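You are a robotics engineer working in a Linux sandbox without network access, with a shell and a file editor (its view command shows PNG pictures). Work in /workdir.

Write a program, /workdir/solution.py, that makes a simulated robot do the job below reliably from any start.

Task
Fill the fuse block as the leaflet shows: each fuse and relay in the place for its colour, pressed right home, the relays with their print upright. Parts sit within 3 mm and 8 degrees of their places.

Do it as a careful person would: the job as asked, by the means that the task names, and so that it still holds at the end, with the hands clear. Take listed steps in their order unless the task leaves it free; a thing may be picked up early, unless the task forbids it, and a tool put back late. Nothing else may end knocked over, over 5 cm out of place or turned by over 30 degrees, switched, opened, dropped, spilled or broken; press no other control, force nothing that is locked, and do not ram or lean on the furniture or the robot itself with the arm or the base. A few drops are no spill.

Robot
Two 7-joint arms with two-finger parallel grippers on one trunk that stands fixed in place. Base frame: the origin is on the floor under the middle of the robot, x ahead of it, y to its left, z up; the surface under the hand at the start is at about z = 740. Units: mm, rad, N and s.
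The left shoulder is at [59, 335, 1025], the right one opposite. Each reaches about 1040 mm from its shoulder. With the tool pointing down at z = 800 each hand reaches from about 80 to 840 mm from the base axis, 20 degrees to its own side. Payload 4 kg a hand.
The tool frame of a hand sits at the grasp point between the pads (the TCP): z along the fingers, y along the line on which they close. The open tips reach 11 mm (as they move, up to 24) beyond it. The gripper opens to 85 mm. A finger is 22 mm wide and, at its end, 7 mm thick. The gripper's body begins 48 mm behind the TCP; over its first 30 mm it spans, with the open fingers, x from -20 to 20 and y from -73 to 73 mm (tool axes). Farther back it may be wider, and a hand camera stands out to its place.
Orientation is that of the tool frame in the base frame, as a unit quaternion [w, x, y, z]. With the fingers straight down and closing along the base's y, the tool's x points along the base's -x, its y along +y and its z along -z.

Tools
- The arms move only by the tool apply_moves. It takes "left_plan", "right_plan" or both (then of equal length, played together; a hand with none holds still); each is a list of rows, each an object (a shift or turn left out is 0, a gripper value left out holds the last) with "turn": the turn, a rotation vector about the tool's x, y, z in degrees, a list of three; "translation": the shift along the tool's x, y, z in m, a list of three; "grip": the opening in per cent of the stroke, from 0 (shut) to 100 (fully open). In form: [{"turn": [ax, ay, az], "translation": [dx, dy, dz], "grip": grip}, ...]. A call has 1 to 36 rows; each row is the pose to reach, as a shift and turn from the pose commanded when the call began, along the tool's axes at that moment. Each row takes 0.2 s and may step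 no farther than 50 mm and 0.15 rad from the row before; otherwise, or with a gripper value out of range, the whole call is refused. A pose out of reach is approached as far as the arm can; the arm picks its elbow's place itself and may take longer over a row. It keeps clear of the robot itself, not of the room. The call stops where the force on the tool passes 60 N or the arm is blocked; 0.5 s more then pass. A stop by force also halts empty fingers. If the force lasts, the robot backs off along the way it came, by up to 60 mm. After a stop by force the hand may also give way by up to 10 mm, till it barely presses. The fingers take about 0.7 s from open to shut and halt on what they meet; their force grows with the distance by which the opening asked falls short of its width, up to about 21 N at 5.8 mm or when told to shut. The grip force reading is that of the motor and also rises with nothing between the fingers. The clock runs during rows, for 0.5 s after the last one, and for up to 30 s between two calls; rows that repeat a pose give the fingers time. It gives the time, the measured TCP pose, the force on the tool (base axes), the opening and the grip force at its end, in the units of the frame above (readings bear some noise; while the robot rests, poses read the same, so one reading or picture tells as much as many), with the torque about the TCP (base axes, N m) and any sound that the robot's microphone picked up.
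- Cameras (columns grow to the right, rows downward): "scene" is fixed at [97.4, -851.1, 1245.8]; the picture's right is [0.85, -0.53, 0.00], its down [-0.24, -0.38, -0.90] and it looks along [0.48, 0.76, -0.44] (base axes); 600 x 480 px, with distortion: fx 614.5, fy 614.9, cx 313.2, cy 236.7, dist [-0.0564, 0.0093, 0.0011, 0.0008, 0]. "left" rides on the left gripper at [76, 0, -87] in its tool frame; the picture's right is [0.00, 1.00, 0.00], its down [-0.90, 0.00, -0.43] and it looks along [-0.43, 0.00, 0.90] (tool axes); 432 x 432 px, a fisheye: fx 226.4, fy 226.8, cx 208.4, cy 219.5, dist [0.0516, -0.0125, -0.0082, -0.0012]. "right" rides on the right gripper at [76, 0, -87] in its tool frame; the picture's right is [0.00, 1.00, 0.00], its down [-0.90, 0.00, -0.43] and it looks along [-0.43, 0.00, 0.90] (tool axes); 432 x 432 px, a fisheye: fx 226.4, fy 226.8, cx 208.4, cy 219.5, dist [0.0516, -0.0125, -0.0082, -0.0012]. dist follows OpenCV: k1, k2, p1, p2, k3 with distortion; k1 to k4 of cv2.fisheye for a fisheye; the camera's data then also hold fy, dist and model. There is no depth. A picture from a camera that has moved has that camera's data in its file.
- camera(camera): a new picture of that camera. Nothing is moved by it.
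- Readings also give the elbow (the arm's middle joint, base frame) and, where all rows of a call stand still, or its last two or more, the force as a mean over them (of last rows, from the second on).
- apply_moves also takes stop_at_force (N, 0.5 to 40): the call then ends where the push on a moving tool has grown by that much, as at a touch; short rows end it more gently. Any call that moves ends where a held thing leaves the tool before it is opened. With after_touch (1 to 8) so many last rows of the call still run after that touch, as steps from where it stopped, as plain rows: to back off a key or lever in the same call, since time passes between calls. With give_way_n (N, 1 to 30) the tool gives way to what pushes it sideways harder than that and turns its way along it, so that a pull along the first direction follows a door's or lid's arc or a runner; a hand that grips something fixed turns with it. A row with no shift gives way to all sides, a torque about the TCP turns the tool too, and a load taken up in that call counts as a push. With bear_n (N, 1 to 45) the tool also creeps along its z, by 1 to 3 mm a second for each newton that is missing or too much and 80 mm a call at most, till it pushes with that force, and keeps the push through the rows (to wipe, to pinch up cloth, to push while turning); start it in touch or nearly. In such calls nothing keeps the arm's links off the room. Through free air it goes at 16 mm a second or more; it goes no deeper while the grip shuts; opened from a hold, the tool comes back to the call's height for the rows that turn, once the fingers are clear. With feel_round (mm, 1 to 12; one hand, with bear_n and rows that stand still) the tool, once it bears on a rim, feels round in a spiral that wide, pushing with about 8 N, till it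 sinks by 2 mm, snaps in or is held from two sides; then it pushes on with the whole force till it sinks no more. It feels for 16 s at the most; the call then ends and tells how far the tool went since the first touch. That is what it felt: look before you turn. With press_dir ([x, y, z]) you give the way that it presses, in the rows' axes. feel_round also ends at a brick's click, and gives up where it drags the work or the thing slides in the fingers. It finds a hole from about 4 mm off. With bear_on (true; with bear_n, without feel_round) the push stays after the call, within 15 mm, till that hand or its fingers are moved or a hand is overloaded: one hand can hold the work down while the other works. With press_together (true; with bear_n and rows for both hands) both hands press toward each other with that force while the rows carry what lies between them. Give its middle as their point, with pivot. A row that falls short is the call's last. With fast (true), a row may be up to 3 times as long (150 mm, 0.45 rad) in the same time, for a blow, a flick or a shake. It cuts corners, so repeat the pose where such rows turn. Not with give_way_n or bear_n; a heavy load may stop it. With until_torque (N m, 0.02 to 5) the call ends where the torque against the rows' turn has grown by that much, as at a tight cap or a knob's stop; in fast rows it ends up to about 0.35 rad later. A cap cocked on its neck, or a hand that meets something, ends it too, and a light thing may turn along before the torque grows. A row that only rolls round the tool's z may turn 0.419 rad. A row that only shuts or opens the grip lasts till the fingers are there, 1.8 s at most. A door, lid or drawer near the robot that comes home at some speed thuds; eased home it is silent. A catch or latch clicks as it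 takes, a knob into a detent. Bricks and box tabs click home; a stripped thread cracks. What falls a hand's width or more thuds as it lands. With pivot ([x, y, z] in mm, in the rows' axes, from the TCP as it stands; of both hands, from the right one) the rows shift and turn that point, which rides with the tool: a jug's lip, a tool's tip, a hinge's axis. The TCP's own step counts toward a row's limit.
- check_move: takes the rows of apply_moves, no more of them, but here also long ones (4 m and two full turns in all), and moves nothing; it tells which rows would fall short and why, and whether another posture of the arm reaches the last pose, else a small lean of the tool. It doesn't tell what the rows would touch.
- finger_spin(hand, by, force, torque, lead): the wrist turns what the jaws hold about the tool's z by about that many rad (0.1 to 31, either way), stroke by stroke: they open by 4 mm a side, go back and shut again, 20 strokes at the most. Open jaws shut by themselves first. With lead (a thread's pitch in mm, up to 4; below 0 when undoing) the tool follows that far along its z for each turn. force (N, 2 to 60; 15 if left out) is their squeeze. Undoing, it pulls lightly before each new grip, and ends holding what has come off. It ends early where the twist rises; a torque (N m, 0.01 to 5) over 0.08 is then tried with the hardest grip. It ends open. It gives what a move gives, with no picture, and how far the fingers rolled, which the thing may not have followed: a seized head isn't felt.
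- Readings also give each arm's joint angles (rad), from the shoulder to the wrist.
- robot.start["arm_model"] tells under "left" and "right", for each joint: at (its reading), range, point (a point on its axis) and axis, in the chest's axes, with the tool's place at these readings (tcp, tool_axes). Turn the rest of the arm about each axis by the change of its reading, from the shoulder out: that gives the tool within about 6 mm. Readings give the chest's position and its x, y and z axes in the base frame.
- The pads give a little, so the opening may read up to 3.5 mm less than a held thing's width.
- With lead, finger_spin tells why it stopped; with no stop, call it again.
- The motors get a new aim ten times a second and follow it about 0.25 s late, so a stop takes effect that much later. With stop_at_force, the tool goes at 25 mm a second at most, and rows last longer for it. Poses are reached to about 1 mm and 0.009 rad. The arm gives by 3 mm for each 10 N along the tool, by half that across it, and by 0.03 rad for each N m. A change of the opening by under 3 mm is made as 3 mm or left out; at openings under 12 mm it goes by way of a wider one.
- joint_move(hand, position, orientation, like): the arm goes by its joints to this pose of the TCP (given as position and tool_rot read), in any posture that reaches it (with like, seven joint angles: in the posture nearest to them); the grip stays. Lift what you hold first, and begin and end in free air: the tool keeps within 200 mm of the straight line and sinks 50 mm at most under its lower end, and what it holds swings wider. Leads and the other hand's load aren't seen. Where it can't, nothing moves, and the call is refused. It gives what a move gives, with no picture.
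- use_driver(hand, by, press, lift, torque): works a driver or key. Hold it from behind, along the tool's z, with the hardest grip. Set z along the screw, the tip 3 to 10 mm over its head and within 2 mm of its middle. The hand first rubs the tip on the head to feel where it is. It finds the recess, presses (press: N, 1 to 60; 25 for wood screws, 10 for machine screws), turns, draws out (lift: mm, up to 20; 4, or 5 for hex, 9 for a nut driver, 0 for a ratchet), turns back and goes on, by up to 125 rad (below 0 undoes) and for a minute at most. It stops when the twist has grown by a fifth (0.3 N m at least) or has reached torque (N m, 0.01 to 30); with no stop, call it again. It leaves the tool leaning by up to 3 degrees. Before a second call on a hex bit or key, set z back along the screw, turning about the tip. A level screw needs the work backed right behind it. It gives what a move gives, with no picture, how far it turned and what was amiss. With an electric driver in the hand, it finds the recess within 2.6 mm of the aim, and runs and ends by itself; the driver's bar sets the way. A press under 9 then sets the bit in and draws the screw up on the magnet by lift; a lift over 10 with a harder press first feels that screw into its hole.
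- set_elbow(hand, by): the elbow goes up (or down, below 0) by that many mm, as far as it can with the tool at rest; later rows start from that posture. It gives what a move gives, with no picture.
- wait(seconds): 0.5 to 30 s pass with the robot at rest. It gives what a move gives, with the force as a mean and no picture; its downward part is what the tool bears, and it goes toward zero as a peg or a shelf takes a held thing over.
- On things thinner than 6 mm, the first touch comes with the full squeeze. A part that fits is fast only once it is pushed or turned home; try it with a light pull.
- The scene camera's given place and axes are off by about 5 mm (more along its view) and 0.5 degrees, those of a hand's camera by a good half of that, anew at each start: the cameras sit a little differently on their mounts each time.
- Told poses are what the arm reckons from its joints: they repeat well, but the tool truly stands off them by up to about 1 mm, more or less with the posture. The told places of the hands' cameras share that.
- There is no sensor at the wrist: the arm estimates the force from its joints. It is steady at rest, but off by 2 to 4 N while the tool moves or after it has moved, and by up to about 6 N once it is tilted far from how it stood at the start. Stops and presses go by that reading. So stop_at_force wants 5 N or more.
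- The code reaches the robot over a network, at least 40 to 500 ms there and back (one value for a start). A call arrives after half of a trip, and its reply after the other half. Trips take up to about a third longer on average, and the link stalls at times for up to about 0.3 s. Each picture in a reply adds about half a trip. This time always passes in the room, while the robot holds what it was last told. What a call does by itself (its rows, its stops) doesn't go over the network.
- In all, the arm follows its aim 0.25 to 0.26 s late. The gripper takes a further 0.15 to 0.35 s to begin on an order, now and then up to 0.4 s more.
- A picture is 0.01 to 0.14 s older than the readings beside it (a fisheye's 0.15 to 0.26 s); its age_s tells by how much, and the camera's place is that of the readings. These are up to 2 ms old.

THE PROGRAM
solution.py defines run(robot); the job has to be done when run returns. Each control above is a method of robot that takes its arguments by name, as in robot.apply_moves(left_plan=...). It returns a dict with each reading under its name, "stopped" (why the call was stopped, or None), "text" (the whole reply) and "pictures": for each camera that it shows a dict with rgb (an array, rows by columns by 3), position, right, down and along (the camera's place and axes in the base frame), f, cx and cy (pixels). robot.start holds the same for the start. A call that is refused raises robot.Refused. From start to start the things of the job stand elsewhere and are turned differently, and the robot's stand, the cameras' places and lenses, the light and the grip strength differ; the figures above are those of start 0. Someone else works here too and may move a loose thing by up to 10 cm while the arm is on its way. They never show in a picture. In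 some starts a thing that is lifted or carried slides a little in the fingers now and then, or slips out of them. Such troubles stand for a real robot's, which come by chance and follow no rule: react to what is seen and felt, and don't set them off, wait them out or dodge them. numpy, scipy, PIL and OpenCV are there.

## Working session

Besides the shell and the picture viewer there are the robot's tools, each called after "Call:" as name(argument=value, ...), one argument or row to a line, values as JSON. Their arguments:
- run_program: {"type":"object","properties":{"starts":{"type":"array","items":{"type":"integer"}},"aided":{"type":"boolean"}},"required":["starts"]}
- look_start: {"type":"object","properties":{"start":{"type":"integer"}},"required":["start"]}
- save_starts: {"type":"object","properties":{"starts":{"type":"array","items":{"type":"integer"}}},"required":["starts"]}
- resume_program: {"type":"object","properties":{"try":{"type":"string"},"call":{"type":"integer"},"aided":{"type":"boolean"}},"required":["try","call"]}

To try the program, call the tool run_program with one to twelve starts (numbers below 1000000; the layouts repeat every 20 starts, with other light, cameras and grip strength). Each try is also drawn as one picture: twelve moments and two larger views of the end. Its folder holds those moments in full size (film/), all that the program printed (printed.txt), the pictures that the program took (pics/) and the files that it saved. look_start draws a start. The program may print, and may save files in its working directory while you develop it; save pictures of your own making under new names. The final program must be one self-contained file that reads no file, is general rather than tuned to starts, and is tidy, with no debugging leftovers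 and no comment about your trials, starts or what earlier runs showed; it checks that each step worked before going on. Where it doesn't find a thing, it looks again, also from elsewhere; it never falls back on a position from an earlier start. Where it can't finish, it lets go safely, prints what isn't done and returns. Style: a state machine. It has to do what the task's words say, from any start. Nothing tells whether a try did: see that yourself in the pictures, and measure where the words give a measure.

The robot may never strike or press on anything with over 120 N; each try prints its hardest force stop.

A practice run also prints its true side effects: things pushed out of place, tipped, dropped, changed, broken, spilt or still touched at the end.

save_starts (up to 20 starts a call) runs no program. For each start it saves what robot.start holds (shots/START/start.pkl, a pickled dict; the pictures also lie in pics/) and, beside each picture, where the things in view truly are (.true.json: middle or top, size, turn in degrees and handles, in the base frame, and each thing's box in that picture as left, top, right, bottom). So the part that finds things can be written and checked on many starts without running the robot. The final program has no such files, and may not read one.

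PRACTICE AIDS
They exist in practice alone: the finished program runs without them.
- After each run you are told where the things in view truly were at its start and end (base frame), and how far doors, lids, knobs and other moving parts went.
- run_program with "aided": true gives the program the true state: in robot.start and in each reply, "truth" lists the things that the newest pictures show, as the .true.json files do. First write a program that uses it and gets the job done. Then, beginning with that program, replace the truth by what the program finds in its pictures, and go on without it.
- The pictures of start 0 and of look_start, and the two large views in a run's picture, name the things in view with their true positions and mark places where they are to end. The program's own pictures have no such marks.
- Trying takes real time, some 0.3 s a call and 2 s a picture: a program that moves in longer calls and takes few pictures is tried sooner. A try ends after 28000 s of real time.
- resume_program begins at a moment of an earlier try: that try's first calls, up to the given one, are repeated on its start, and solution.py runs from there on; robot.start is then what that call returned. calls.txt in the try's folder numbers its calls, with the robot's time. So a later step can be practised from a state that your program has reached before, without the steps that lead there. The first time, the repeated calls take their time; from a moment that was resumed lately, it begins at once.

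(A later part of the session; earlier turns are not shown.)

```bash
cd /workdir; cat src/p2_block.py src/p4_leaflet.py src/p5_plan.py
```

```text
# ------------------------------------------------------------------ the block

# The block's frame lies in its top face, midway between the rows, with x toward the far row.
BLOCK_HEIGHT = 34.0
BLOCK_BOXES = [((-64, 56), (-140, 140), (-34, 0)), ((-70, 62), (-144, 144), (-34, -29)),
               ((-16, 8), (-167, 167), (-34, -30)), ((-9, 1), (-162, 162), (-34, -26)),
               ((56, 98), (81, 102), (-34, -7))]
SOCKETS = [(kind, np.array([x, y, 0.0])) for x in (-29, 29)
           for kind, columns in (("fuse", (118, 87, 56, 25, -6)), ("relay", (-56, -110))) for y in columns]
SLOTS = {"fuse": [(-8.1, 0, 9.4, 2.2), (8.1, 0, 9.4, 2.2)],
         "relay": [(0, -8.4, 7.6, 2.2), (0, 8.4, 7.6, 2.2), (-8.4, 0, 7.6, 2.2), (8.4, 0, 2.2, 7.6)]}
SOCKET_SIZE = {"fuse": (33.0, 13.6), "relay": (32.0, 32.0)}


def draw_block(points):
    """Brightness of the empty block's top at these points of its frame."""
    x, y = points[..., 0], points[..., 1]
    image = np.full(x.shape, 55, np.float32)

    def paint(at_x, at_y, size_x, size_y, value):
        image[(np.abs(x - at_x) < size_x / 2) & (np.abs(y - at_y) < size_y / 2)] = value

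    for kind, (at_x, at_y, _) in SOCKETS:
        size = np.array(SOCKET_SIZE[kind])
        paint(at_x, at_y, *size, 150)
        paint(at_x, at_y, *(size - 1), 90)
        paint(at_x - 25, at_y, 7, 27, 130)
        for dx, dy, size_x, size_y in SLOTS[kind]:
            paint(at_x + dx, at_y + dy, size_x + 1.2, size_y + 1.2, 130)
            paint(at_x + dx, at_y + dy, size_x, size_y, 15)
    return image


def block_template(pose, x_range, y_range, step, blur):
    fine = 5
    pad = step * (fine - 1) / fine / 2
    image = draw_block(plane_grid(pose, np.add(x_range, (-pad, pad)), np.add(y_range, (-pad, pad)), step / fine))
    image = cv2.resize(image, None, fx=1 / fine, fy=1 / fine, interpolation=cv2.INTER_AREA)
    return cv2.GaussianBlur(image, (0, 0), blur)


SOCKET_TEMPLATES = {kind: block_template(Pose(middle), *np.outer(np.ceil(np.array(SOCKET_SIZE[kind]) / 2) + 2, (-1, 1)), 0.5, 0.3)
                    for kind, middle in SOCKETS[4:6]}


def grey(image):
    return np.asarray(image, np.float32).mean(-1)


def peak(scores):
    """Place (row, column) of the highest score, to a fraction of a cell, and that score."""
    row, column = np.unravel_index(np.argmax(scores), scores.shape)
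    if not (0 < row < scores.shape[0] - 1 and 0 < column < scores.shape[1] - 1):
        return np.array([row, column], float), -1.0
    shift = [(a - c) / (2 * (a - 2 * b + c) - 1e-9)
             for a, b, c in (scores[row - 1:row + 2, column], scores[row, column - 1:column + 2])]
    return np.array([row, column]) + shift, float(scores[row, column])


def find_block(views, table):
    """Rough pose of the block, from the pattern of its sockets; None if it isn't seen."""
    step, best, best_score = 2.0, None, 0.3

    def detail(image):
        image = np.log(image + 20)
        return np.clip(image - cv2.GaussianBlur(image, (0, 0), 5), -0.25, 0.25)

    points = plane_grid(Pose([0, 0, table + BLOCK_HEIGHT]), (150, 950), (-600, 600), step)
    maps = []
    for view in views:
        image, seen = view.sample(points)
        maps.append(detail(grey(image)) * cv2.erode(seen.astype(np.uint8), np.ones((5, 5))))
        maps[-1][::2, ::2] += 0.02
    upright = detail(block_template(Pose(), (-170, 170), (-170, 170), step, 0.8))
    middle = upright.shape[0] // 2
    for yaw in range(-30, 31, 3):
        extent = np.abs(corners(((-58, 58), (-134, 134), (0,))) @ about("z", yaw).T).max(0)[:2] // step
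        rows, columns = (slice(middle - int(half), middle + int(half) + 1) for half in extent)
        turned = cv2.warpAffine(upright, cv2.getRotationMatrix2D((middle, middle), yaw, 1), upright.shape)
        template = turned[rows, columns]
        for image in maps:
            place, score = peak(cv2.matchTemplate(image, template, cv2.TM_CCOEFF_NORMED))
            if score > best_score:
                best, best_score = Pose(points[0, 0] + [*(place + extent) * step, 0], about("z", yaw)), score
    return best


def sight_sockets(view, block, empty, reach):
    """The pixels at which this view shows the middles of the empty sockets, by socket number."""
    step, found = 0.5, {}
    for number in empty:
        kind, middle = SOCKETS[number]
        half_x, half_y = np.ceil(np.array(SOCKET_SIZE[kind]) / 2) + 2
        spot = block * Pose(middle)
        distance = np.linalg.norm(spot.pos - view.camera.pos)
        if view.camera.pos[2] - spot.pos[2] < 0.55 * distance:
            continue
        image, seen = view.sample(plane_grid(spot, (-half_x - reach, half_x + reach),
                                             (-half_y - reach, half_y + reach), step))
        border = int(reach / step)
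        if not seen[border:-border, border:-border].all():
            continue
        blur = 0.9 * distance / view.focal[0] / step
        template = cv2.GaussianBlur(SOCKET_TEMPLATES[kind], (0, 0), blur)
        place, score = peak(cv2.matchTemplate(grey(image), template, cv2.TM_CCOEFF_NORMED))
        if score > 0.7:
            found[number] = view.project(spot([*(place * step - reach), 0]))
    return found


def fit_block(views, block, empty, mount_error=None, reach=4.0):
    """The block's place and turn on its level, from its empty sockets; None if too few are seen.

    With mount_error, the camera's mounting error is fitted too, and returned along with the pose.
    """
    sights = [(view, sight_sockets(view, block, empty, reach)) for view in views]
    sights = [(view, np.array([SOCKETS[n][1] for n in found]), np.array(list(found.values())))
              for view, found in sights if found]
    if sum(len(pixels) for _, _, pixels in sights) < (2 if mount_error is None else 20):
        return None

    def placed(values):
        return block.nudged([values[0], values[1], 0, 0, 0, values[2]])

    def misses(values):
        pose, own = placed(values), values[3:]
        terms = [(view.project(pose(points), view.told.nudged(own) if len(own) else None) - pixels).ravel()
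                 for view, points, pixels in sights]
        return np.concatenate(terms + [own * np.repeat([0.1, 1.0], len(own) // 2)])

    start = np.zeros(3) if mount_error is None else np.r_[np.zeros(3), mount_error]
    fit = least_squares(misses, start, loss="soft_l1", f_scale=0.5, diff_step=None, x_scale=1.0)
    return placed(fit.x) if mount_error is None else (placed(fit.x), fit.x[3:])


# ------------------------------------------------------------------ the leaflet

# The sheet's frame lies in the middle of its foot line, with x up the slope and y to the left.
SHEET_SLOPE = 60.0
PLAN_MARKS = [(43.1 + 0.413 * x, -101.2 + 0.413 * y) for _, (x, y, _) in SOCKETS]
STEP_ICONS = [(267, y) for y in (10.5, -90.5, -191.5)] + [(178, y) for y in (111.5, 10.5, -90.5, -191.5)]
COLOURS = (*FUSE_HUES, *RELAY_COLOURS)


def mosaic(views, points):
    """The views blended on a grid of points, each mostly as the nearest camera shows it; plain where none does."""
    weights = 1e-9
    total = weights * np.median(views[0].rgb[views[0].clear > 0])
    for view in views:
        image, seen = view.sample(points)
        weight = (seen * (150 / np.linalg.norm(points - view.camera.pos, axis=-1)) ** 8)[..., None]
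        total, weights = total + image * weight, weights + weight
    return (total / weights).astype(np.float32)


def draw_sheet(step):
    """Brightness of the sheet's lower part: two dark pictures of the block under a row of steps."""
    x, y, _ = plane_grid(Pose(), (8, 188), (-204, 204), step).transpose(2, 0, 1)
    image = np.ones(x.shape, np.float32)
    image[(np.abs(x - 124) < 26) & (np.abs((y - 3) % 101 - 54) < 44)] = 0.6
    image[(np.abs(x - 41.9) < 26.7) & (np.abs(y + 101.1) < 59.7)] = 0.2
    image[(np.abs(x - 49.5 - 0.13 * (y - 101)) < 25) & (np.abs(y - 101 + 0.14 * (x - 49.5)) < 60)] = 0.2
    return blurred(image, 0.8)


def find_leaflet(views, block):
    """Pose of the leaflet's sheet, which stands behind the block; None if it isn't seen."""
    def sheet_at(x, y, yaw):
        return block * Pose([x, y, -BLOCK_HEIGHT], about("z", yaw) @ about("y", -SHEET_SLOPE))

    def likeness(values, step, reach=0):
        points = plane_grid(sheet_at(*values), (8, 188), (-204 - reach, 204 + reach), step)
        return cv2.matchTemplate(grey(mosaic(views, points)), draw_sheet(step), cv2.TM_CCOEFF_NORMED)[0]

    guesses = [(scores.max(), x, 4 * scores.argmax() - 140, yaw)
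               for x, yaw in itertools.product(range(70, 211, 10), range(-12, 13, 4))
               for scores in [likeness((x, 0, yaw), 4, 140)]]
    start = np.array(max(guesses)[1:], float)
    fit = minimize(lambda values: -likeness(values, 2)[0], start, method="Nelder-Mead",
                   options={"initial_simplex": start + np.vstack([np.zeros(3), np.diag([4, 4, 2])]), "xatol": 0.1})
    return sheet_at(*fit.x) if -fit.fun > 0.55 else None


def read_marks(views, sheet, marks, colours):
    """Which of the colours each printed mark has, each colour used once; None if that isn't clear."""
    paper = np.median(mosaic(views, plane_grid(sheet, (20, 75), (-30, 20), 3.0)), (0, 1))
    costs = []
    for x, y in marks:
        patch = mosaic(views, plane_grid(sheet, (x - 4, x + 4), (y - 4, y + 4), 0.5)).reshape(-1, 3) / paper
        strongest = patch[np.argsort(np.ptp(patch, axis=1) / (patch.max(1) + 0.2))[-len(patch) // 4:]].mean(0)
        hue, saturation, _ = cv2.cvtColor(strongest[None, None], cv2.COLOR_RGB2HSV)[0, 0]
        vivid = ramp(saturation, 0.15, 0.35)
        costs.append([abs(wrap(hue - FUSE_HUES[colour])) + 60 * (1 - vivid) if colour in FUSE_HUES
                      else 60 * vivid + 30 * abs(np.median(patch) - (colour == "white")) for colour in colours])
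    rows, columns = linear_sum_assignment(costs)
    return [colours[n] for n in columns] if np.array(costs)[rows, columns].max() < 30 else None


def read_leaflet(views, sheet):
    """The sockets to fill, as (number, colour) in the order of the steps; None if it can't be read."""
    plan = read_marks(views, sheet, PLAN_MARKS, 2 * COLOURS)
    steps = read_marks(views, sheet, STEP_ICONS, COLOURS)
    if not plan or not steps or any(kind_of(colour) != kind for colour, (kind, _) in zip(plan, SOCKETS)):
        return None
    return sorted(enumerate(plan), key=lambda job: steps.index(job[1]))


# ------------------------------------------------------------------ grasps

SHEET_BOX = ((0, 310), (-214, 214), (-60, 4))
# What a grasp leads to, and what that costs: a part held by its head goes into its socket, one held by its sides is
# passed to the other hand, and any other is shifted to a free place first.
USES = {"insert": 0.0, "pass": 1.0, "shift": 6.0, "drag": 12.0}
HEAD_DEPTH = 4.2
LONGEST_DRAG = 96.0


class Grasp(NamedTuple):
    cost: float
    use: str
    hand: str
    tool: Pose
    opening: float
    toward: Pose | None = None


def clearance(points, solids):
    """Least distance of each set of points from the solids, each given as a pose and a box."""
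    least = np.full(points.shape[:-2], 50.0)
    low, high = points.reshape(-1, *points.shape[-2:]).min(0), points.reshape(-1, *points.shape[-2:]).max(0)
    for pose, box in solids:
        near = box_distance(pose.local((low + high) / 2), box) < 50 + np.linalg.norm(high - low, axis=1) / 2
        if near.any():
            least = np.minimum(least, box_distance(pose.local(points[..., near, :]), box).min(-1))
    return least


def solids_of(parts):
    return [(part.pose, box) for part in parts for box in (part.model.body, part.model.pin_box)]


def ways_to_hold(part):
    """The tool's orientations for taking a part from above, with the part's axes that it closes and comes along."""
    along = int(np.argmax(np.abs(part.pose.rot[2])))
    down = -part.pose.rot[:, along] * np.sign(part.pose.rot[2, along])
    closing = {0: [1], 1: [0], 2: [1] if part.kind == "fuse" else [0, 1]}[along]
    for across, sign in itertools.product(closing, (1, -1)):
        ahead = np.cross(sign * part.pose.rot[:, across], down)
        aligned = np.array([ahead, np.cross(down, ahead), down]).T
        yield downward(heading(ahead)) if -down[2] > math.cos(math.radians(8)) else aligned, across, along


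def fit_fingers(part, rot, across, along, solids, table):
    """Cost, pose and opening of the best grasp with this orientation that has room; None if none has."""
    width, half_height = part.size[across], part.size[along] / 2
    deepest = min(HEAD_DEPTH, half_height - 1.2)
    toward_pins = round(part.pins @ rot[:, 0])
    best = None
    for gap in (12, 7):
        options = np.array([(ahead, aside, depth) for ahead in np.arange(-6, 7, 3.0) * (0.5 + 0.5 * abs(toward_pins)) + 3 * toward_pins
                            for aside in (0, gap / 2 - 3, 3 - gap / 2) for depth in deepest - np.array([0, 1.5, 3])
                            if depth + half_height > 5])
        places = part.pose.pos + (options - (0, 0, tip_reach(width))) @ rot.T
        room = clearance(places[:, None] + hand_points(width + gap) @ rot.T, solids)
        lowest = places[:, 2] + (hand_points(width) @ rot.T)[:, 2].min() - table
        costs = (0.35 * (5 - room).clip(0) + 0.1 * (12 - gap) + 0.5 * (deepest - options[:, 2])
                 + 0.08 * np.abs(options[:, 0] - 6 * toward_pins) + 0.1 * np.abs(options[:, 1]))
        costs[(room < 1.2) | (lowest < 0.8)] = math.inf
        if costs.min() < (best[0] if best else math.inf):
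            best = (float(costs.min()), Pose(places[costs.argmin()], rot), width + gap)
    return best


def plan_grasps(part, arms, inserting, solids, table):
    """The grasps of a part that have room and are in reach; inserting names the hands that reach its socket."""
    for rot, across, along in ways_to_hold(part):
        fitted = fit_fingers(part, rot, across, along, solids, table)
        for hand, arm in arms.items() if fitted else ():
            cost, tool, opening = fitted
            stretch = arm.chain.stretch(tool.shifted(UP * 45))
            use = "shift"
            if part.pins @ rot[:, 2] > 0.9 and hand in inserting:
                use = "insert"
            elif part.pins @ rot[:, 0] > 0.9 and OTHER[hand] in inserting and (across == 0 or part.kind == "relay"):
                use = "pass"
            if arm.reaches(tool):
                awkward = stretch / 2000 + 0.05 * max(0, stretch - EASY_STRETCH) + abs(heading(rot[:, 0])) / 900
                yield Grasp(USES[use] + cost + awkward, use, hand, tool, opening)


def viewpoint_beside(above, opening, arm, solids):
    """A pose for a second view of a part, from which the hand comes freely to the pose above the part."""
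    points = above(hand_points(opening))
    for turn in (180, 135, -135, 90, -90):
        shift = UP * 8 + 55 * level(heading(above.rot[:, 0]) + turn)
        rooms = clearance(points + np.linspace(0, 1, 6)[:, None, None] * shift, solids)
        if rooms.min() > min(10, rooms[0] - 1) and arm.chain.spans(above.shifted(shift)):
            return above.shifted(shift)
    return above.shifted(UP * 40)


def fingers_on_top(part, arms, solids):
    """An arm and its tool's pose with the shut fingers on top of a part; it leans where it can't stand upright."""
    top = part.pose.pos + UP * (part.size @ np.abs(part.pose.rot[2]) / 2)
    leans = [np.zeros(3)] + [0.35 * level(way) for way in range(0, 360, 45)]
    options, costs = [], []
    for lean, turn in itertools.product(leans, range(0, 360, 90)):
        rot = from_rotvec(lean) @ downward(heading(part.pins) + turn)
        points = hand_points(0) @ rot.T
        contact = points[points[:, 2] < points[:, 2].min() + 1].mean(0)
        for off in [np.zeros(3)] + [4 * level(way) for way in range(0, 360, 90)]:
            tool = Pose(top + off - contact, rot)
            arm = min(arms.values(), key=lambda arm: (not arm.reaches(tool), arm.chain.stretch(tool)))
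            options.append((arm, tool))
            costs.append(100 * (not arm.reaches(tool)) + 3 * lean.any() + 0.8 * off.any() + abs(heading(rot[:, 0])) / 400)
    rooms = clearance(np.array([tool(hand_points(0)) for _, tool in options]), solids)
    return options[np.argmin(costs - np.minimum(rooms, 5) + 10 * (rooms < 1))]


def has_room(part, solids):
    """Whether the part could be taken with room to spare, and with its pins toward the camera if it lies."""
    return any(clearance(Pose(part.pose.pos - rot[:, 2] * tip_reach(30), rot)(hand_points(part.size[across] + 12)), solids) > 6
               for rot, across, _ in ways_to_hold(part) if part.pins @ rot[:, 0] > -0.5)


def plan_drag(part, arms, fixed, loose, is_handy):
    """How to slide a part under the shut fingers to a place where it can be grasped; None if there is no way.

    It may brush past fixed things, and at a cost push other loose parts along.
    """
    shape = part.pose(np.vstack([surface_points(box, 4.0) for box in (part.model.body, part.model.pin_box)]))
    arm, tool = fingers_on_top(part, arms, fixed + loose)
    guide = heading(min(fixed, key=lambda solid: clearance(shape, [solid]))[0].rot[:, 0])
    drags = []
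    for way in (level(guide + turn) for turn in range(0, 360, 30)):
        shifts = np.arange(0, 177, 8)[:, None] * way
        brush, push = (np.minimum(clearance(shape + shifts[:, None], some), 0) for some in (fixed, loose))
        blocked = (brush < brush[0] - 1.5) | (clearance(tool(hand_points(0)) + shifts[:, None], fixed) < 0.5)
        for index in range(2, int(np.argmax([*blocked, True]))):
            moved, end = Part(part.colour, part.pose.shifted(shifts[index])), tool.shifted(shifts[index])
            if not arm.reaches(end):
                break
            if brush[index] == 0 and is_handy(moved.pose.pos) and has_room(moved, fixed + loose):
                cost = USES["drag"] + index / 10 - brush[:index].min() + 3 * (push[:index].min() < push[0] - 1)
                drags.append(Grasp(cost, "drag", arm.hand, tool, 0.0, tool.shifted(way * min(8 * index, LONGEST_DRAG))))
                break
    return min(drags, key=lambda drag: drag.cost, default=None)
```

```bash
cd /workdir; sed -n 1,270p src/p6_job.py
```

```text
# ------------------------------------------------------------------ the job

# Places in the block's frame.
MEETING = np.array([-115.0, 0.0, 28.0])
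WORK_AREA = ((-236, 230), (-490, 610))
TABLE_AREA = ((-238, 290), (-496, 660))
MEETING_SLOPE = 30.0
SEAT_HEIGHT = {"fuse": 10.2, "relay": 12.6}
PIN_LENGTH = 12.5
PUSH = 25.0
FIRM_PUSH = 36.0
# Where the pins are set down beside their slots' reckoned place, at one attempt after another.
AIMS = [(0, 0, 0), (0, 0, 0), (3.5, 0, 0), (-3.5, 0, 0), (0, 3.5, 0), (0, -3.5, 0)]
MOST_SETBACKS = 14
MOST_SURVEYS = 3
MOST_STEPS = 700


class Job:
    """The state machine. Each state is a method that does one step, checks it and returns the next state."""

    def __init__(self, robot):
        readings = dict(robot.start)
        self.arms = {hand: Arm(robot, hand, readings) for hand in HANDS}
        self.block = self.sheet = self.block_views = None
        self.blocks, self.tints = {}, {}
        self.offsets = {hand: np.zeros(3) for hand in HANDS}
        self.todo, self.filled = [], {}
        self.parts, self.stands, self.doubted = [], [], []
        self.socket = self.part = self.grasp = None
        self.holder = self.held = self.last_place = None
        self.setbacks = self.misses = self.surveys = 0
        self.pressed = False

    def run(self):
        state = self.find_block
        for _ in range(MOST_STEPS):
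            try:
                state = state()
            except Trouble as trouble:
                print(f"{state.__name__}: {trouble}")
                self.setbacks += 1
                state = self.recover
            if not state or self.setbacks > MOST_SETBACKS:
                break
        self.finish()

    # ---- what is known

    @property
    def table(self):
        return self.block.pos[2] - BLOCK_HEIGHT

    def over_block(self, x, y, z, camera_heading=0):
        return self.block * Pose([x, y, z], downward(camera_heading))

    def seat(self, socket, hand=None):
        """Pose of a part that is home in this socket, as that hand reckons it."""
        kind, middle = SOCKETS[socket]
        return self.blocks.get(hand, self.block) * Pose(middle + UP * SEAT_HEIGHT[kind], PINS_DOWN)

    def inserting(self, socket):
        """The hands that reach this socket with ease, or else the nearer one."""
        tool = Pose(self.seat(socket).pos + UP * 45, downward(0))
        stretch = {hand: arm.chain.stretch(tool) for hand, arm in self.arms.items()}
        return [hand for hand in HANDS if stretch[hand] <= max(EASY_STRETCH + 8, min(stretch.values()))]

    def fixed_solids(self):
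        seated = [Part(colour, self.seat(socket)) for socket, colour in self.filled.items()]
        return ([(self.block, box) for box in BLOCK_BOXES] + [(self.sheet, SHEET_BOX)]
                + [(pose, model.body) for model, pose in self.stands] + solids_of(seated))

    def loose_solids(self, but=None):
        return solids_of(part for part in self.parts if part is not but)

    def best_grasp(self, part):
        """The cheapest way to get this part on its way to the socket in work; None if there is none."""
        fixed, loose = self.fixed_solids(), self.loose_solids(but=part)
        grasps = plan_grasps(part, self.arms, self.inserting(self.socket), fixed + loose, self.table)
        return (min(grasps, key=lambda grasp: grasp.cost, default=None)
                or plan_drag(part, self.arms, fixed, loose, self.is_handy))

    def is_handy(self, place):
        """Whether this place is well within the work area, and well within an arm's reach."""
        tools = [Pose(place + UP * 20 + 15 * level(way), downward(0)) for way in range(0, 360, 90)]
        return (box_distance(self.block.local(place)[:2], WORK_AREA) < -35
                and any(all(map(arm.reaches, tools)) for arm in self.arms.values()))

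    def meeting_rots(self, taker):
        """The tool's orientations at the meeting place: of the hand that holds the head, and of the other."""
        ahead = self.block.rot[:, 0]
        along = self.block.rot @ about("x", SIDE[taker] * MEETING_SLOPE) @ (0, -SIDE[taker], 0)
        down = SIDE[taker] * np.cross(ahead, along)
        return np.array([ahead, np.cross(along, ahead), along]).T, np.array([along, np.cross(down, along), down]).T

    def tick_off(self):
        """Count the socket in work as filled and return the next state."""
        self.todo.remove((self.socket, self.part.colour))
        self.filled[self.socket] = self.part.colour
        self.setbacks = self.misses = self.surveys = 0
        self.pressed = False
        return self.choose

    # ---- looking

    def view_from(self, arm, pose, opening=STROKE):
        arm.go(arm.chain.within_reach(pose), opening)
        return arm.look()

    def sight(self, view):
        return Sight(view, self.tints[view.hand], self.block)

    def sights_of_held(self, *views):
        """Sights of the held part, leaving out what the holder's nearer finger hides from the other camera."""
        arm = self.holder
        if arm.opening < 4:
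            raise Trouble("the part has slipped out of the fingers")
        for view in views:
            if view.hand != arm.hand:
                nearer = np.sign(arm.pose.local(view.camera.pos)[1])
                view.cover(arm.pose, [box for box in finger_boxes(arm.opening) if nearer * sum(box[1]) > 0])
        return [self.sight(view) for view in views]

    def look_over(self, hand, x_range, y_range):
        """Sights that cover a part of the table, given in the block's frame. They vary with each new attempt."""
        def spread(low, high):
            return np.linspace(low, high, math.ceil(abs(high - low) / 140) + 1)

        arm, sights = self.working(hand), []
        height = 100 - 15 * ((self.surveys + self.setbacks // 2) % 2)
        for index, y in enumerate(spread(*np.add(y_range, (60, -60))[::SIDE[hand]])):
            beside_leaflet = abs(y - self.block.local(self.sheet.pos)[1]) > 320
            xs = spread(*np.clip(np.add(x_range, (35, -170)), -200, 120 if beside_leaflet else 60))
            sights += [self.sight(self.view_from(arm, self.over_block(x, y, height))) for x in xs[::(-1) ** index]]
        return sights

    def take_stock(self, sights, ranges, with_stands):
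        """Replace what is known of a part of the table by what these sights show."""
        area = plane_grid(self.block * Pose([0, 0, -BLOCK_HEIGHT]), *ranges, 2.0)
        if with_stands:
            self.stands = find_stands(sights, area)
        wanted = box_distance(self.sheet.local(area), SHEET_BOX) > 0
        for socket in self.filled:
            wanted &= box_distance(self.seat(socket).local(area) * (1, 1, 0), PARTS[SOCKETS[socket][0]].body) > 4
        counts = collections.Counter(colour for _, colour in self.todo)
        found = [part for part in find_parts(sights, area, wanted, counts, self.table, self.doubted)
                 if all(np.linalg.norm(part.pose.pos - self.seat(socket).pos) > 8 for socket in self.filled)]
        elsewhere = [part for part in self.parts if box_distance(self.block.local(part.pose.pos)[:2], ranges) > -10]
        self.parts = best_parts(found + elsewhere, counts)

    # ---- handling

    def park(self, hand):
        arm = self.arms[hand]
        spot = self.over_block(-130, 410 * SIDE[hand], 110)
        if self.block.local(arm.aim.pos)[1] * SIDE[hand] < 380 or arm.headroom(arm.aim) < 30:
            arm.go(arm.chain.within_reach(Pose(spot.pos, arm.aim.rot) if arm.aim.rot[2, 2] < -0.85 else spot))

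    def working(self, hand):
        """This hand's arm, once the other one is out of its way."""
        self.park(OTHER[hand])
        return self.arms[hand]

    def take(self, arm, pose):
        """Shut the fingers on the part, which is at this pose, and check that they hold it. Return its pose in the tool."""
        held = arm.pose.inverse() * pose
        across = int(np.argmax(np.abs(held.rot[1])))
        if abs(arm.grip(0) - self.part.size[across]) > 3.5:
            self.doubted.append(pose.pos)
            raise Trouble(f"the fingers shut to {arm.opening} mm on the {self.part}")
        square = turned_onto(held.rot[:, across], [0, np.sign(held.rot[1, across]), 0])
        return Pose(held.pos * (1, 0, 1), square @ held.rot)

    def hold(self, arm, held):
        """Note that this arm holds the part, at this pose in its tool's frame."""
        self.holder, self.held = arm, held
        arm.load = held(self.part.model.outline)

    def let_go(self):
        arm, self.holder = self.holder, None
        arm.load = None
        arm.grip(arm.opening + 9)

    def push_home(self):
        """Press on the part in the socket in work with the shut fingers; tell whether it is felt right home."""
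        arm = self.working(self.inserting(self.socket)[0])
        top = self.seat(self.socket, arm.hand).pos + UP * self.part.size[2] / 2
        tool = Pose(top + UP * tip_reach(0), self.block.rot @ downward(0))
        self.last_place = top
        arm.go(tool.shifted(UP * 25), opening=0)
        if arm.touch(tool.shifted(-UP * 4), 6) and arm.pose.pos[2] < tool.pos[2] + 8:
            arm.bear(FIRM_PUSH)
        proud = arm.pose.pos[2] - tool.pos[2]
        arm.rise(60)
        note("pressed", proud)
        return abs(proud) < 3

    # ---- states

    def find_block(self):
        """Find the block in the pictures, then feel the height of its top."""
        arm = self.arms["right"]
        block = find_block([each.look() for each in self.arms.values()], NOMINAL_TABLE)
        for x, y in ((430, -100), (430, 40), (430, -300), (320, -100)):
            if block:
                break
            block = find_block([self.view_from(arm, Pose([x, y, NOMINAL_TABLE + 220], downward(0)))], NOMINAL_TABLE)
        if not block:
            raise Trouble("the block wasn't found")
        self.block = block
        for each in self.arms.values():
            each.front, each.middle = block.pos[0] + 45, block.pos[1]
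        views = [self.view_from(self.working("right"), self.over_block(-60, -30, 140 - 20 * (self.setbacks % 3)))]
        rough = find_block(views, NOMINAL_TABLE)
        block = rough and fit_block(views, rough, range(len(SOCKETS)), reach=6)
        if not block:
            raise Trouble("the block's sockets weren't found")
        self.block = block
        arm.go(self.over_block(0, -83, 50), opening=0)
        if not arm.touch(self.over_block(0, -83, 5), 6):
            raise Trouble("the block's top wasn't felt")
        self.block = block.at_height(arm.pose.pos[2] - tip_reach(0))
        for each in self.arms.values():
            each.table = self.table
        arm.rise(40)
        return self.calibrate

    def calibrate(self):
        """Measure a hand camera's mounting, and the block's place as that arm reckons it."""
        hand = "left" if self.sheet else "right"
        arm, side = self.working(hand), SIDE[hand]
        poses = [(-60, 60 * side, 70, 0), (-60, -10 * side, 130, 0),
                 (0, 100 * side, 140, -90 * side), (0, 130 * side, 80, -90 * side), (-10, 30 * side, 75, -90 * side)]
        views = [self.view_from(arm, self.over_block(*pose).shifted([-12 * (self.setbacks % 3), 0, 0])) for pose in poses]
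        block = self.block
        for reach in (12, 3):
            fitted = fit_block(views, block, range(len(SOCKETS)), arm.mount_error, reach)
            if not fitted:
                raise Trouble(f"the {hand} camera shows too few sockets")
            block, arm.mount_error = fitted
            for view in views:
                view.correct(arm.mount_error)
        self.block = self.blocks[hand] = block
        self.tints[hand] = table_tint(views, block)
        self.block_views = views
        return self.survey if self.sheet else self.read_leaflet

    def read_leaflet(self):
        """Read which colour goes into which socket, and in what order."""
        arm, views = self.arms["right"], list(self.block_views)
        sheet = find_leaflet(views, self.block)
        middle = self.block.local(sheet.pos)[1] if sheet else 0.0
        for x, ys in ((90, (60, -70, -200)), (70, (-260, -130, 0, 130))):
            tilted = about("y", -35) @ downward(90)
            views += [self.view_from(arm, self.block * Pose([x, middle + y, 150], tilted)) for y in ys]
            sheet = find_leaflet(views[2:], self.block)
            todo = sheet and read_leaflet(views[5:], sheet)
            if todo:
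                self.sheet, self.todo = sheet, todo
                print("to fill:", ", ".join(f"{socket} {colour}" for socket, colour in todo))
                return self.calibrate
        raise Trouble("the leaflet couldn't be read")

    def survey(self):
        """Look over the whole table for the stands and the loose parts."""
        x_range, (low, high) = ranges = TABLE_AREA if self.surveys > 1 else WORK_AREA
        sights = self.look_over("left", x_range, (30, high - 60)) + self.look_over("right", x_range, (low, 20))
        self.take_stock(sights, ranges, with_stands=True)
```

```bash
cd /workdir; sed -n 271,530p src/p6_job.py; cat rec.py dev.py
```

```text
        return self.choose

    def search(self):
        """Look around the place where the part in work was last seen or held."""
        middle = self.block.local(self.last_place)
        ranges = [np.clip(middle[axis] + np.array([-140, 140]), *TABLE_AREA[axis]) for axis in (0, 1)]
        hand = min(HANDS, key=lambda hand: self.arms[hand].chain.stretch(Pose(self.last_place, downward(0))))
        self.take_stock(self.look_over(hand, *ranges), ranges, with_stands=False)
        return self.choose

    def choose(self):
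        """Take the leaflet's next step: its socket that is harder to reach, and the handiest part for that."""
        if not self.todo:
            return self.check_all
        colour = self.todo[0][1]
        sockets = [socket for socket, wanted in self.todo if wanted == colour]
        parts = [part for part in self.parts if part.colour == colour]
        for socket, part in itertools.product(sockets, parts):
            in_slots = part.pins[2] < -0.9 and np.linalg.norm(part.pose.pos - self.seat(socket).pos - 2 * UP) < 6
            if in_slots and not self.pressed:
                self.socket, self.part = socket, part
                self.parts.remove(part)
                return self.press
        self.socket = min(sockets, key=lambda socket: len(self.inserting(socket)))
        options = [(grasp, part) for part in parts if (grasp := self.best_grasp(part))]
        if options:
            self.grasp, self.part = min(options, key=lambda option: option[0].cost + (option[1].score < SURE_SCORE))
            return self.approach
        print(f"no {colour} {kind_of(colour)} is known that can be taken")
        if self.surveys:
            self.doubted = []
        self.surveys += 1
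        return self.survey if self.surveys <= MOST_SURVEYS else None

    def approach(self):
        """Look at the part from close by, to see that it is still there and exactly how it lies."""
        grasp = self.grasp
        self.last_place = self.part.pose.pos
        arm = self.working(grasp.hand)
        above = grasp.tool.shifted(UP * 50)
        first = viewpoint_beside(above, grasp.opening, arm, self.fixed_solids() + self.loose_solids(but=self.part))
        sights = [self.sight(self.view_from(arm, first, grasp.opening))]
        arm.move(above)
        sights.append(self.sight(arm.look()))
        part = confirm_part(self.part, sights, self.table)
        if not part:
            self.doubted.append(self.last_place)
            raise Trouble(f"the {self.part} isn't where it was")
        self.parts[self.parts.index(self.part)] = part
        self.part, self.grasp = part, self.best_grasp(part)
        if not self.grasp:
            raise Trouble(f"there is no room to take the {part}")
        if self.grasp.hand != grasp.hand or np.linalg.norm(self.grasp.tool.pos - grasp.tool.pos) > 25:
            return self.approach
        start = self.grasp.tool.shifted(-40 * self.grasp.tool.rot[:, 2])
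        (arm.move if turn_between(arm.aim, start) < 20 else arm.go)(start, opening=self.grasp.opening)
        return self.drag if self.grasp.use == "drag" else self.pick

    def pick(self):
        """Go down over the part, grip it and lift it."""
        grasp, arm = self.grasp, self.arms[self.grasp.hand]
        arm.touch(grasp.tool)
        if np.linalg.norm(arm.pose.pos - grasp.tool.pos) > 2.5:
            raise Trouble("the fingers didn't get down beside the part")
        self.hold(arm, self.take(arm, self.part.pose))
        self.parts.remove(self.part)
        arm.move(grasp.tool.shifted(-45 * grasp.tool.rot[:, 2]), step=20)
        if grasp.use == "insert":
            return self.show if self.part.kind == "relay" else self.insert
        return self.hand_over if grasp.use == "pass" else self.lay_down

    def drag(self):
        """Slide the part out of a tight place under the shut fingers."""
        drag, arm = self.grasp, self.arms[self.grasp.hand]
        if not arm.touch(drag.tool.shifted(-UP * 6), 6):
            self.doubted.append(self.part.pose.pos)
            raise Trouble(f"the {self.part} wasn't felt")
        if arm.pose.pos[2] > drag.tool.pos[2] + 4:
            raise Trouble("the fingers met something on their way down")
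        shift = drag.toward.pos - drag.tool.pos
        arm.bear(10, arm.aim.shifted(shift))
        arm.rise(55)
        self.part.pose = self.part.pose.shifted(shift)
        return self.choose

    def lay_down(self):
        """Lay the part on a free place in front of the block, where both hands reach it.

        A part that would be left on its edge or on its head is tilted, so that it comes to lie flat.
        """
        arm = self.working(self.holder.hand)
        pins_down = self.held.rot[2, 2]
        upright = pins_down > -0.8 if self.part.kind == "relay" else abs(self.held.rot[2, 1]) > 0.8
        rot = downward(180 * (self.held.rot[0, 2] < -0.8))
        if not upright:
            rot = rot @ (about("x", 30) if self.part.kind == "fuse" else about("y", -55))
        lowest = (np.vstack([self.held(self.part.model.outline), hand_points(round(arm.opening) + 9)]) @ rot[2]).min()
        spots = plane_grid(self.block * Pose([0, 0, -BLOCK_HEIGHT]), (-160, -100), (-160, 160), 10.0).reshape(-1, 3)
        rooms = clearance(spots[:, None] + UP * 4, self.fixed_solids() + self.loose_solids())
        stretch = np.array([max(each.chain.stretch(Pose(spot + UP * 60, downward(0))) for each in self.arms.values())
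                            for spot in spots])
        distance = np.linalg.norm(spots - self.block(MEETING), axis=1)
        spot = spots[np.argmax(rooms - 0.5 * (stretch - 660).clip(0) - 0.05 * distance)]
        tool = Pose(spot - (rot @ self.held.pos) * (1, 1, 0) - UP * lowest, rot)
        arm.go(tool.shifted(UP * 30))
        arm.touch(tool.shifted(UP * 0.5), 6)
        self.part.pose, self.last_place = arm.pose * self.held, spot
        self.let_go()
        arm.rise(50)
        if not upright or abs(pins_down) > 0.3:
            return self.search
        self.parts.append(self.part)
        return self.choose

    def hand_over(self):
        """The other hand takes the part by its head."""
        giver, taker = self.working(self.holder.hand), self.arms[OTHER[self.holder.hand]]
        taker_rot, giver_rot = self.meeting_rots(taker.hand)
        self.last_place = meeting = self.block(MEETING)
        width = self.part.size[1]
        giver.go(Pose(meeting - giver_rot @ self.held.pos, giver_rot))
        taker.go(Pose(meeting - 220 * taker_rot[:, 2], taker_rot))
        taker.move(Pose(meeting - 75 * taker_rot[:, 2], taker_rot), opening=width + 14)
        self.hold(giver, fit_held(self.part, giver.pose, self.held, self.sights_of_held(taker.look(), giver.look())))
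        pose = giver.pose * self.held
        if pose.rot[:, 2] @ taker_rot[:, 2] < math.cos(math.radians(18)):
            return self.lay_down
        rot = turned_onto(taker_rot[:, 2], pose.rot[:, 2]) @ taker_rot
        tool = Pose(pose.pos + rot[:, 2] * (HEAD_DEPTH - tip_reach(width)), rot)
        for aside in (0, 2.5, -2.5):
            goal = tool.shifted(aside * rot[:, 0])
            taker.move(goal.shifted(-26 * rot[:, 2]))
            if not taker.touch(goal, 7) or np.linalg.norm(taker.pose.pos - goal.pos) < 2:
                break
        else:
            raise Trouble("the hands didn't meet")
        held = self.take(taker, pose)
        self.let_go()
        self.hold(taker, held)
        giver.move(giver.aim.shifted(-35 * giver_rot[:, 2]), step=25)
        return self.inspect

    def show(self):
        """Hold the part out under the other hand's camera."""
        holder, viewer = self.working(self.holder.hand), self.arms[OTHER[self.holder.hand]]
        holder_rot, viewer_rot = self.meeting_rots(holder.hand)
        self.last_place = meeting = self.block(MEETING)
        holder.go(Pose(meeting - holder_rot @ self.held.pos, holder_rot))
        viewer.go(Pose(meeting - 60 * viewer_rot[:, 2] + (0, 130 * SIDE[viewer.hand], 20), viewer_rot))
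        viewer.move(Pose(meeting - 60 * viewer_rot[:, 2], viewer_rot), opening=45)
        return self.inspect

    def inspect(self):
        """See how the part sits in the fingers that hold its head, and which way round a relay is."""
        holder, viewer = self.holder, self.arms[OTHER[self.holder.hand]]
        first = viewer.look()
        viewer.move(viewer.aim * Pose([40, 0, 25]))
        sights = self.sights_of_held(first, viewer.look())
        held = fit_held(self.part, holder.pose, self.held, sights)
        if self.part.kind == "relay":
            roll = find_roll(self.part, holder.pose * held, sights, 0.06 * (self.misses % 3))
            held = held * Pose(rot=about("z", roll))
        self.hold(holder, held)
        return self.insert if held.rot[2, 2] > math.cos(math.radians(20)) else self.lay_down

    def insert(self):
        """Feel the pins into their slots and push. The part is let go only once it has gone in."""
        arm = self.working(self.holder.hand)
        if self.part.kind == "fuse" and self.held.rot[0, 0] < 0:
            self.hold(arm, self.held * Pose(rot=about("z", 180)))
        seat = self.seat(self.socket, arm.hand)
        home = seat.shifted(self.offsets[arm.hand]) * self.held.inverse()
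        start = home.shifted(UP * (PIN_LENGTH + 4) + AIMS[self.misses % len(AIMS)])
        self.last_place, self.pressed = seat.pos, False
        arm.go(start.shifted(UP * 22))
        arm.move(start, step=15)
        snapped = "snap" in arm.bear(PUSH, feel_round=4).get("heard", "")
        if snapped:
            self.offsets[arm.hand] += 0.5 * (arm.pose.pos - home.pos) * (1, 1, 0)
        elif arm.pose.pos[2] > home.pos[2] + 7:
            print(f"the {self.part} didn't go into its socket")
            self.misses += 1
            self.setbacks += 1
            arm.rise(45)
            return self.show if self.misses % 3 else self.lay_down
        self.let_go()
        arm.rise(55)
        return self.verify if snapped else self.press

    def verify(self):
        """See that the part that has snapped home stands in its socket; in doubt, feel for it."""
        arm = min(self.arms.values(), key=lambda arm: np.linalg.norm(arm.pose.pos - self.last_place))
        self.part.pose = self.seat(self.socket, arm.hand)
        seated = is_seated(self.part, self.sight(arm.look()), self.blocks[arm.hand], self.socket)
        return self.tick_off() if seated else self.press

    def press(self):
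        """Press the part right home."""
        self.pressed = True
        if not self.push_home():
            raise Trouble(f"the {self.part} isn't home")
        return self.tick_off()

    def check_all(self):
        """Look over the filled block once more, and feel for each part that isn't plainly seen in its socket."""
        sights = [self.sight(self.view_from(self.working(hand), self.over_block(-70, y, 75)))
                  for hand, y in (("left", 87), ("left", 10), ("right", -83))]
        for socket, colour in list(self.filled.items()):
            sight = min(sights, key=lambda sight: np.linalg.norm(sight.view.camera.pos - self.seat(socket).pos))
            self.socket, self.part = socket, Part(colour, self.seat(socket, sight.view.hand))
            if not is_seated(self.part, sight, self.blocks[sight.view.hand], socket) and not self.push_home():
                self.todo.append((socket, self.filled.pop(socket)))
                raise Trouble(f"the {self.part} is no longer home")
        return None

    def recover(self):
        """Free the hands, put down what is held, and look again."""
        if self.holder and self.holder.grip(0) < 4:
            self.last_place = self.holder.pose.at_height(self.table).pos
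            self.let_go()
        for arm in sorted(self.arms.values(), key=lambda arm: arm is self.holder):
            if arm.headroom(arm.pose) < 10:
                if arm is not self.holder and arm.squeeze > 10:
                    arm.grip(arm.opening + 9)
                arm.aim = arm.pose
                arm.move(arm.aim * Pose([0, 0, -55]), step=20)
        if len(self.blocks) < 2:
            return self.find_block
        if self.holder:
            return self.lay_down
        if not self.todo:
            return self.check_all
        return self.survey if self.setbacks % 4 == 0 or self.last_place is None else self.search

    def finish(self):
        """Put down what is still held, take the hands clear and tell what isn't done."""
        steps = [self.lay_down] if self.holder else []
        steps += [functools.partial(self.park, hand) for hand in HANDS if self.block]
        for step in steps:
            try:
                step()
            except Trouble as trouble:
                print(f"finish: {trouble}")
        if not self.sheet:
            print("not done: the block and its leaflet weren't made out, so nothing is filled")
        elif self.todo:
            print("not done:", ", ".join(f"the {colour} {kind_of(colour)} of socket {socket}" for socket, colour in self.todo))
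        else:
            print("done: every socket is filled")


def run(robot):
    Job(robot).run()


# ---- development recorder
import pickle, time, traceback, copy
np.set_printoptions(precision=1, suppress=True, linewidth=200)
def _strip(r):
    r = dict(r)
    if 'pictures' in r:
        r['pictures'] = {c: {k: v for k, v in p.items() if k != 'rgb'} for c, p in r['pictures'].items()}
    if 'went since' not in r.get('text', ''): r.pop('text', None)
    return r
NOTES = []
LIMIT = 420
RESUME = None
RELAYS_FIRST = 0
def note(*a):
    NOTES.append(' '.join(str(x) for x in a))
def _plain(x):
    if isinstance(x, Pose): return ('Pose', x.pos, x.rot)
    if isinstance(x, Part): return ('Part', x.colour, _plain(x.pose), x.score)
    if isinstance(x, Model): return ('Stand', STANDS.index(x))
    if isinstance(x, Arm): return ('Arm', x.hand)
    if isinstance(x, Grasp): return ('Grasp', *[_plain(v) for v in x])
    if isinstance(x, View): return None
    if isinstance(x, (list, tuple)): return ['L' if isinstance(x, list) else 'T'] + [_plain(v) for v in x]
    if isinstance(x, dict): return {k: _plain(v) for k, v in x.items()}
    return x
class Rec:
    def __init__(s, robot):
        s.r = robot; s.Refused = robot.Refused; s.start = robot.start; s.log = [('start', {}, _strip(robot.start))]; s.t = 0; s.n = 0; s.time = 0; s.states = []
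    def __getattr__(s, name):
        def call(**kw):
            t = time.time(); s.n += 1
            try:
                r = getattr(s.r, name)(**kw)
            except s.Refused as e:
                s.log.append((name, kw, {'refused': str(e)})); note(f'   [{s.n}] REFUSED', name, e); raise
            s.t += time.time() - t; s.time = r.get('time', s.time)
            s.log.append((name, kw, _strip(r)))
            if name != 'camera':
                h = kw.get('hand') or ('left' if 'left_plan' in kw else 'right')
                odd = [f'{k}={v}' for k, v in r.items() if not k.startswith(('left', 'right', 'chest', 'stop', 'time', 'text', 'truth', 'pictures'))]
                note(f'   [{s.n}]', name[:5], h[0], len(kw.get(h + '_plan', [])), *[k for k in kw if k in ('bear_n', 'stop_at_force')], 't', r['time'], 'p', r[h + '_position'], 'F', r[h + '_contact_force'], 'op', r[h + '_opening'],
                     'q', [round(x, 2) for x in r[h + '_joint angles']], (r['stopped'] or '')[:130], *odd)
            else:
                note(f'   [{s.n}] camera', kw['camera'])
            return r
        return call
_STATES = 'find_block calibrate read_leaflet survey search choose approach pick drag lay_down hand_over show inspect insert press verify check_all recover finish'.split()
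def _wrap(name):
    f = getattr(Job, name)
    @functools.wraps(f)
    def g(self):
        snap = {k: _plain(v) for k, v in vars(self).items() if k not in ('readings', 'arms', 'robot')}
        snap['arms'] = {h: (a.mount_error, _plain(a.aim), a.table, a.front, a.middle) for h, a in self.arms.items()}
        if REC.time > LIMIT and name != 'finish': raise RuntimeError('dev time limit')
        REC.states.append((name, REC.n, snap))
        what = ''
        if self.part: what = f'{self.part.colour} s{self.socket} at {self.part.pose.pos} pins {np.round(self.part.pins*10)} sc {self.part.score:.2f}'
        if name in ('approach', 'pick', 'drag'): what += f' {self.grasp.use} {self.grasp.hand} cost {self.grasp.cost:.1f} op {self.grasp.opening} h {heading(self.grasp.tool.rot[:,0]):.0f}'
        if self.holder: what += f' held {self.held.pos} {np.round(self.held.rot[:,2]*57)}'
        note(f'{name} t{REC.time} n{REC.n}', what if name not in ('choose',) else '')
        try:
            return f(self)
        except Trouble as e:
            note('TROUBLE', e); raise
    setattr(Job, name, g)
for _n in _STATES:
    if hasattr(Job, _n): _wrap(_n)
_run = run
def _unplain(x, arms):
    if isinstance(x, tuple) and x and isinstance(x[0], str):
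        if x[0] == 'Pose': return Pose(x[1], x[2])
        if x[0] == 'Part': return Part(x[1], _unplain(x[2], arms), x[3])
        if x[0] == 'Stand': return STANDS[x[1]]
        if x[0] == 'Arm': return arms[x[1]]
        if x[0] == 'Grasp': return Grasp(*[_unplain(v, arms) for v in x[1:]])
    if isinstance(x, list) and x and isinstance(x[0], str) and x[0] in 'LT':
        y = [_unplain(v, arms) for v in x[1:]]; return y if x[0] == 'L' else tuple(y)
    if isinstance(x, dict): return {k: _unplain(v, arms) for k, v in x.items()}
    return x
def resumed(rec):
    folder, n = RESUME
    log = pickle.load(open(f'/workdir/runs/{folder}/log.pkl', 'rb')); states = pickle.load(open(f'/workdir/runs/{folder}/states.pkl', 'rb'))
    R = dict(log[0][2])
    for name, kw, r in log[1:n + 1]:
        if name != 'camera': R.update(r)
    rec.start = R; rec.log = log[:n + 1]; rec.n = n; rec.time = R['time']; rec.states = [x for x in states if x[1] < n]
    name, _, snap = [x for x in states if x[1] == n][0]
    j = Job(rec)
    for k, v in snap.items():
        if k != 'arms' and hasattr(j, k): setattr(j, k, _unplain(v, j.arms))
    for h, (m, aim, t, fr, mid) in snap['arms'].items():
        a = j.arms[h]; a.mount_error, a.aim, a.table, a.front, a.middle = m, _unplain(aim, None), t, fr, mid
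    for p in j.parts:
        if j.part and p.colour == j.part.colour and np.allclose(p.pose.pos, j.part.pose.pos): j.part = p
    return j, name
if RELAYS_FIRST:
    _read = read_leaflet
    def read_leaflet(*a):
        todo = _read(*a)
        return todo and todo[-4:] + todo[:-4]
def run(robot):
    global REC
    REC = rec = Rec(robot); t = time.time(); c = time.process_time()
    try:
        if RESUME:
            job, name = resumed(rec)
            if 'experiment' in globals(): experiment(job)
            else:
                job.find_block = getattr(job, name); job.run()
        else:
            _run(rec)
    except Exception as e:
        if 'dev time' not in str(e): print(traceback.format_exc()[-900:]); note(traceback.format_exc())
    finally:
        pickle.dump(rec.log, open('log.pkl', 'wb')); pickle.dump(rec.states, open('states.pkl', 'wb')); open('notes.txt', 'w').write('\n'.join(NOTES))
        pickle.dump(RESUME, open('resume.pkl', 'wb'))
        print('calls', rec.n, 'sim', rec.time, 'real', round(time.time() - t), 'cpu', round(time.process_time() - c))
import pickle,glob,sys,time,os
import numpy as np, cv2
np.set_printoptions(precision=2,suppress=True,linewidth=200)
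def note(*a): pass
exec(''.join(open(f).read() for f in sorted(glob.glob('/workdir/src/p*.py'))))
from mont import mont
from geo import save
from truth import things
def start(s):
    d=pickle.load(open(f'/workdir/shots/{s}/start.pkl','rb'))
    arms={h:Arm(None,h,d) for h in HANDS}
    return d,arms,{h:View(d['pictures'][h],arms[h]) for h in HANDS}
from PIL import Image
def runlog(folder):
    log=pickle.load(open(f'{folder}/log.pkl','rb'))
    files=sorted(f for f in glob.glob(f'{folder}/pics/*.png') if not os.path.basename(f).startswith('000_'))
    files.sort(key=lambda f:int(os.path.basename(f).split('_')[0]))
    k=0
    for c in log[0][2]['pictures']:
        log[0][2]['pictures'][c]['rgb']=np.array(Image.open(f'{folder}/pics/000_{c}.png').convert('RGB'))
    for name,kw,r in log[1:]:
        if name=='camera':
            r['pictures'][kw['camera']]['rgb']=np.array(Image.open(files[k]).convert('RGB')); k+=1
    return log
def runviews(folder):
    log=runlog(folder); R=dict(log[0][2]); arms={h:Arm(None,h,R) for h in HANDS}; V=[]
    for n,(name,kw,r) in enumerate(log):
        if name=='camera' and kw['camera']!='scene':
            v=View(r['pictures'][kw['camera']],arms[kw['camera']]); v.truth=r.get('truth'); v.call=n; V.append(v)
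        else: R.update(r)
    return V
def folder(s): return f'/workdir/runs/{"010" if s<10 else "011"}_start{s}'
def survey(s):
    V=runviews(folder(s)); c=pickle.load(open('/workdir/calib.pkl','rb'))[s]
    for v in V: v.correct(c[v.hand][2])
    return V,{h:Pose(c[h][0],c[h][1]) for h in HANDS}
def gam(im,g=.7): return (255*(np.clip(im,0,255)/255.)**g).astype('uint8')
COL=dict(table=(210,180,140),wood=(139,69,19),yellow=(220,190,0),green=(0,150,0),orange=(255,120,0),red=(255,0,0),blue=(0,0,255),grey=(0,0,0),white=(0,200,200))
def scatter(D,xr,yr,tick,size=520):
    im=np.full((size,size,3),255,'uint8')
    fx=lambda x:int((x-xr[0])/(xr[1]-xr[0])*size); fy=lambda y:int(size-(y-yr[0])/(yr[1]-yr[0])*size)
    for t in np.arange(-40,40)*tick:
        cv2.line(im,(fx(t),0),(fx(t),size),(220,)*3); cv2.line(im,(0,fy(t)),(size,fy(t)),(220,)*3)
        cv2.putText(im,f'{t:.1f}',(fx(t),size-3),0,.35,(0,0,0)); cv2.putText(im,f'{t:.1f}',(0,fy(t)),0,.35,(0,0,0))
    for k,(x,y) in D.items():
        for a,b in zip(x,y): cv2.circle(im,(fx(a),fy(b)),1,COL.get(k,(255,0,255)),-1)
    return im
def unplain(x,arms=None):
    if isinstance(x,tuple) and x and isinstance(x[0],str):
        if x[0]=='Pose': return Pose(x[1],x[2])
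        if x[0]=='Part': return Part(x[1],unplain(x[2]),x[3])
        if x[0]=='Stand': return STANDS[x[1]]
        if x[0]=='Arm': return arms[x[1]] if arms else x[1]
        if x[0]=='Grasp': return Grasp(*[unplain(v) for v in x[1:]])
    if isinstance(x,list) and x and isinstance(x[0],str) and x[0] in 'LT':
        y=[unplain(v,arms) for v in x[1:]]; return y if x[0]=='L' else tuple(y)
    if isinstance(x,dict): return {k:unplain(v,arms) for k,v in x.items()}
    return x
class Run:
    """a recorded try: views by call number, job state at any call"""
    def __init__(s,f):
        s.f=f if '/' in f else '/workdir/runs/'+f
        s.log=pickle.load(open(s.f+'/log.pkl','rb')); s.states=pickle.load(open(s.f+'/states.pkl','rb'))
        files=[x for x in glob.glob(f'{s.f}/pics/*.png') if not os.path.basename(x).startswith('000_')]
        files.sort(key=lambda x:int(os.path.basename(x).split('_')[0]))
        s.files=dict(zip([n for n,l in enumerate(s.log) if l[0]=='camera'],files))
    def readings(s,n):
        R=dict(s.log[0][2])
        for name,kw,r in s.log[1:n+1]:
            if name!='camera': R.update(r)
        return R
    def state(s,n): return [x for x in s.states if x[1]<n][-1]
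    def job(s,n):
        class Rb: pass
        r=Rb(); r.start=s.readings(n); j=Job(r); snap=s.state(n)[2]
        for k,v in snap.items():
            if k!='arms': setattr(j,k,unplain(v,j.arms))
        for h,(m,aim,t,fr,*mid) in snap['arms'].items(): a=j.arms[h]; a.mount_error,a.table,a.front,a.middle=m,t,fr,(mid or [0])[0]
        if j.part is not None:
            for i,p in enumerate(j.parts):
                if p.colour==j.part.colour and np.allclose(p.pose.pos,j.part.pose.pos): j.part=p
        return j
    def view(s,n,j=None):
        j=j or s.job(n); name,kw,r=s.log[n]; c=kw['camera']
        p=dict(r['pictures'][c],rgb=np.array(Image.open(s.files[n]).convert('RGB')))
        a=Arm(None,c,s.readings(n)); a.mount_error=j.arms[c].mount_error
        v=View(p,a); v.truth=r.get('truth'); v.call=n; return v
def zoom(v,point,r=45,k=4,parts=(),mask=False):
    c=np.round(v.project(point)).astype(int); rgb=v.rgb.copy()
    if mask: rgb[...,2][v.clear==0]=np.minimum(rgb[...,2][v.clear==0].astype(int)+60,255)
    im=cv2.resize(gam(cv2.getRectSubPix(rgb,(2*r+1,2*r+1),tuple(map(float,c))),.6),None,fx=k,fy=k,interpolation=cv2.INTER_CUBIC)
    for (model,pose),col in zip(parts,((255,0,255),(0,255,255),(0,255,0))):
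        vis=~model.hidden(model.points,pose.local(v.camera.pos)[None])[0]
        for p in v.project(pose(model.points[vis])): cv2.circle(im,tuple(np.round(((p-(c-r)+.5)*k-.5)).astype(int)),1,col,-1)
    return im
```

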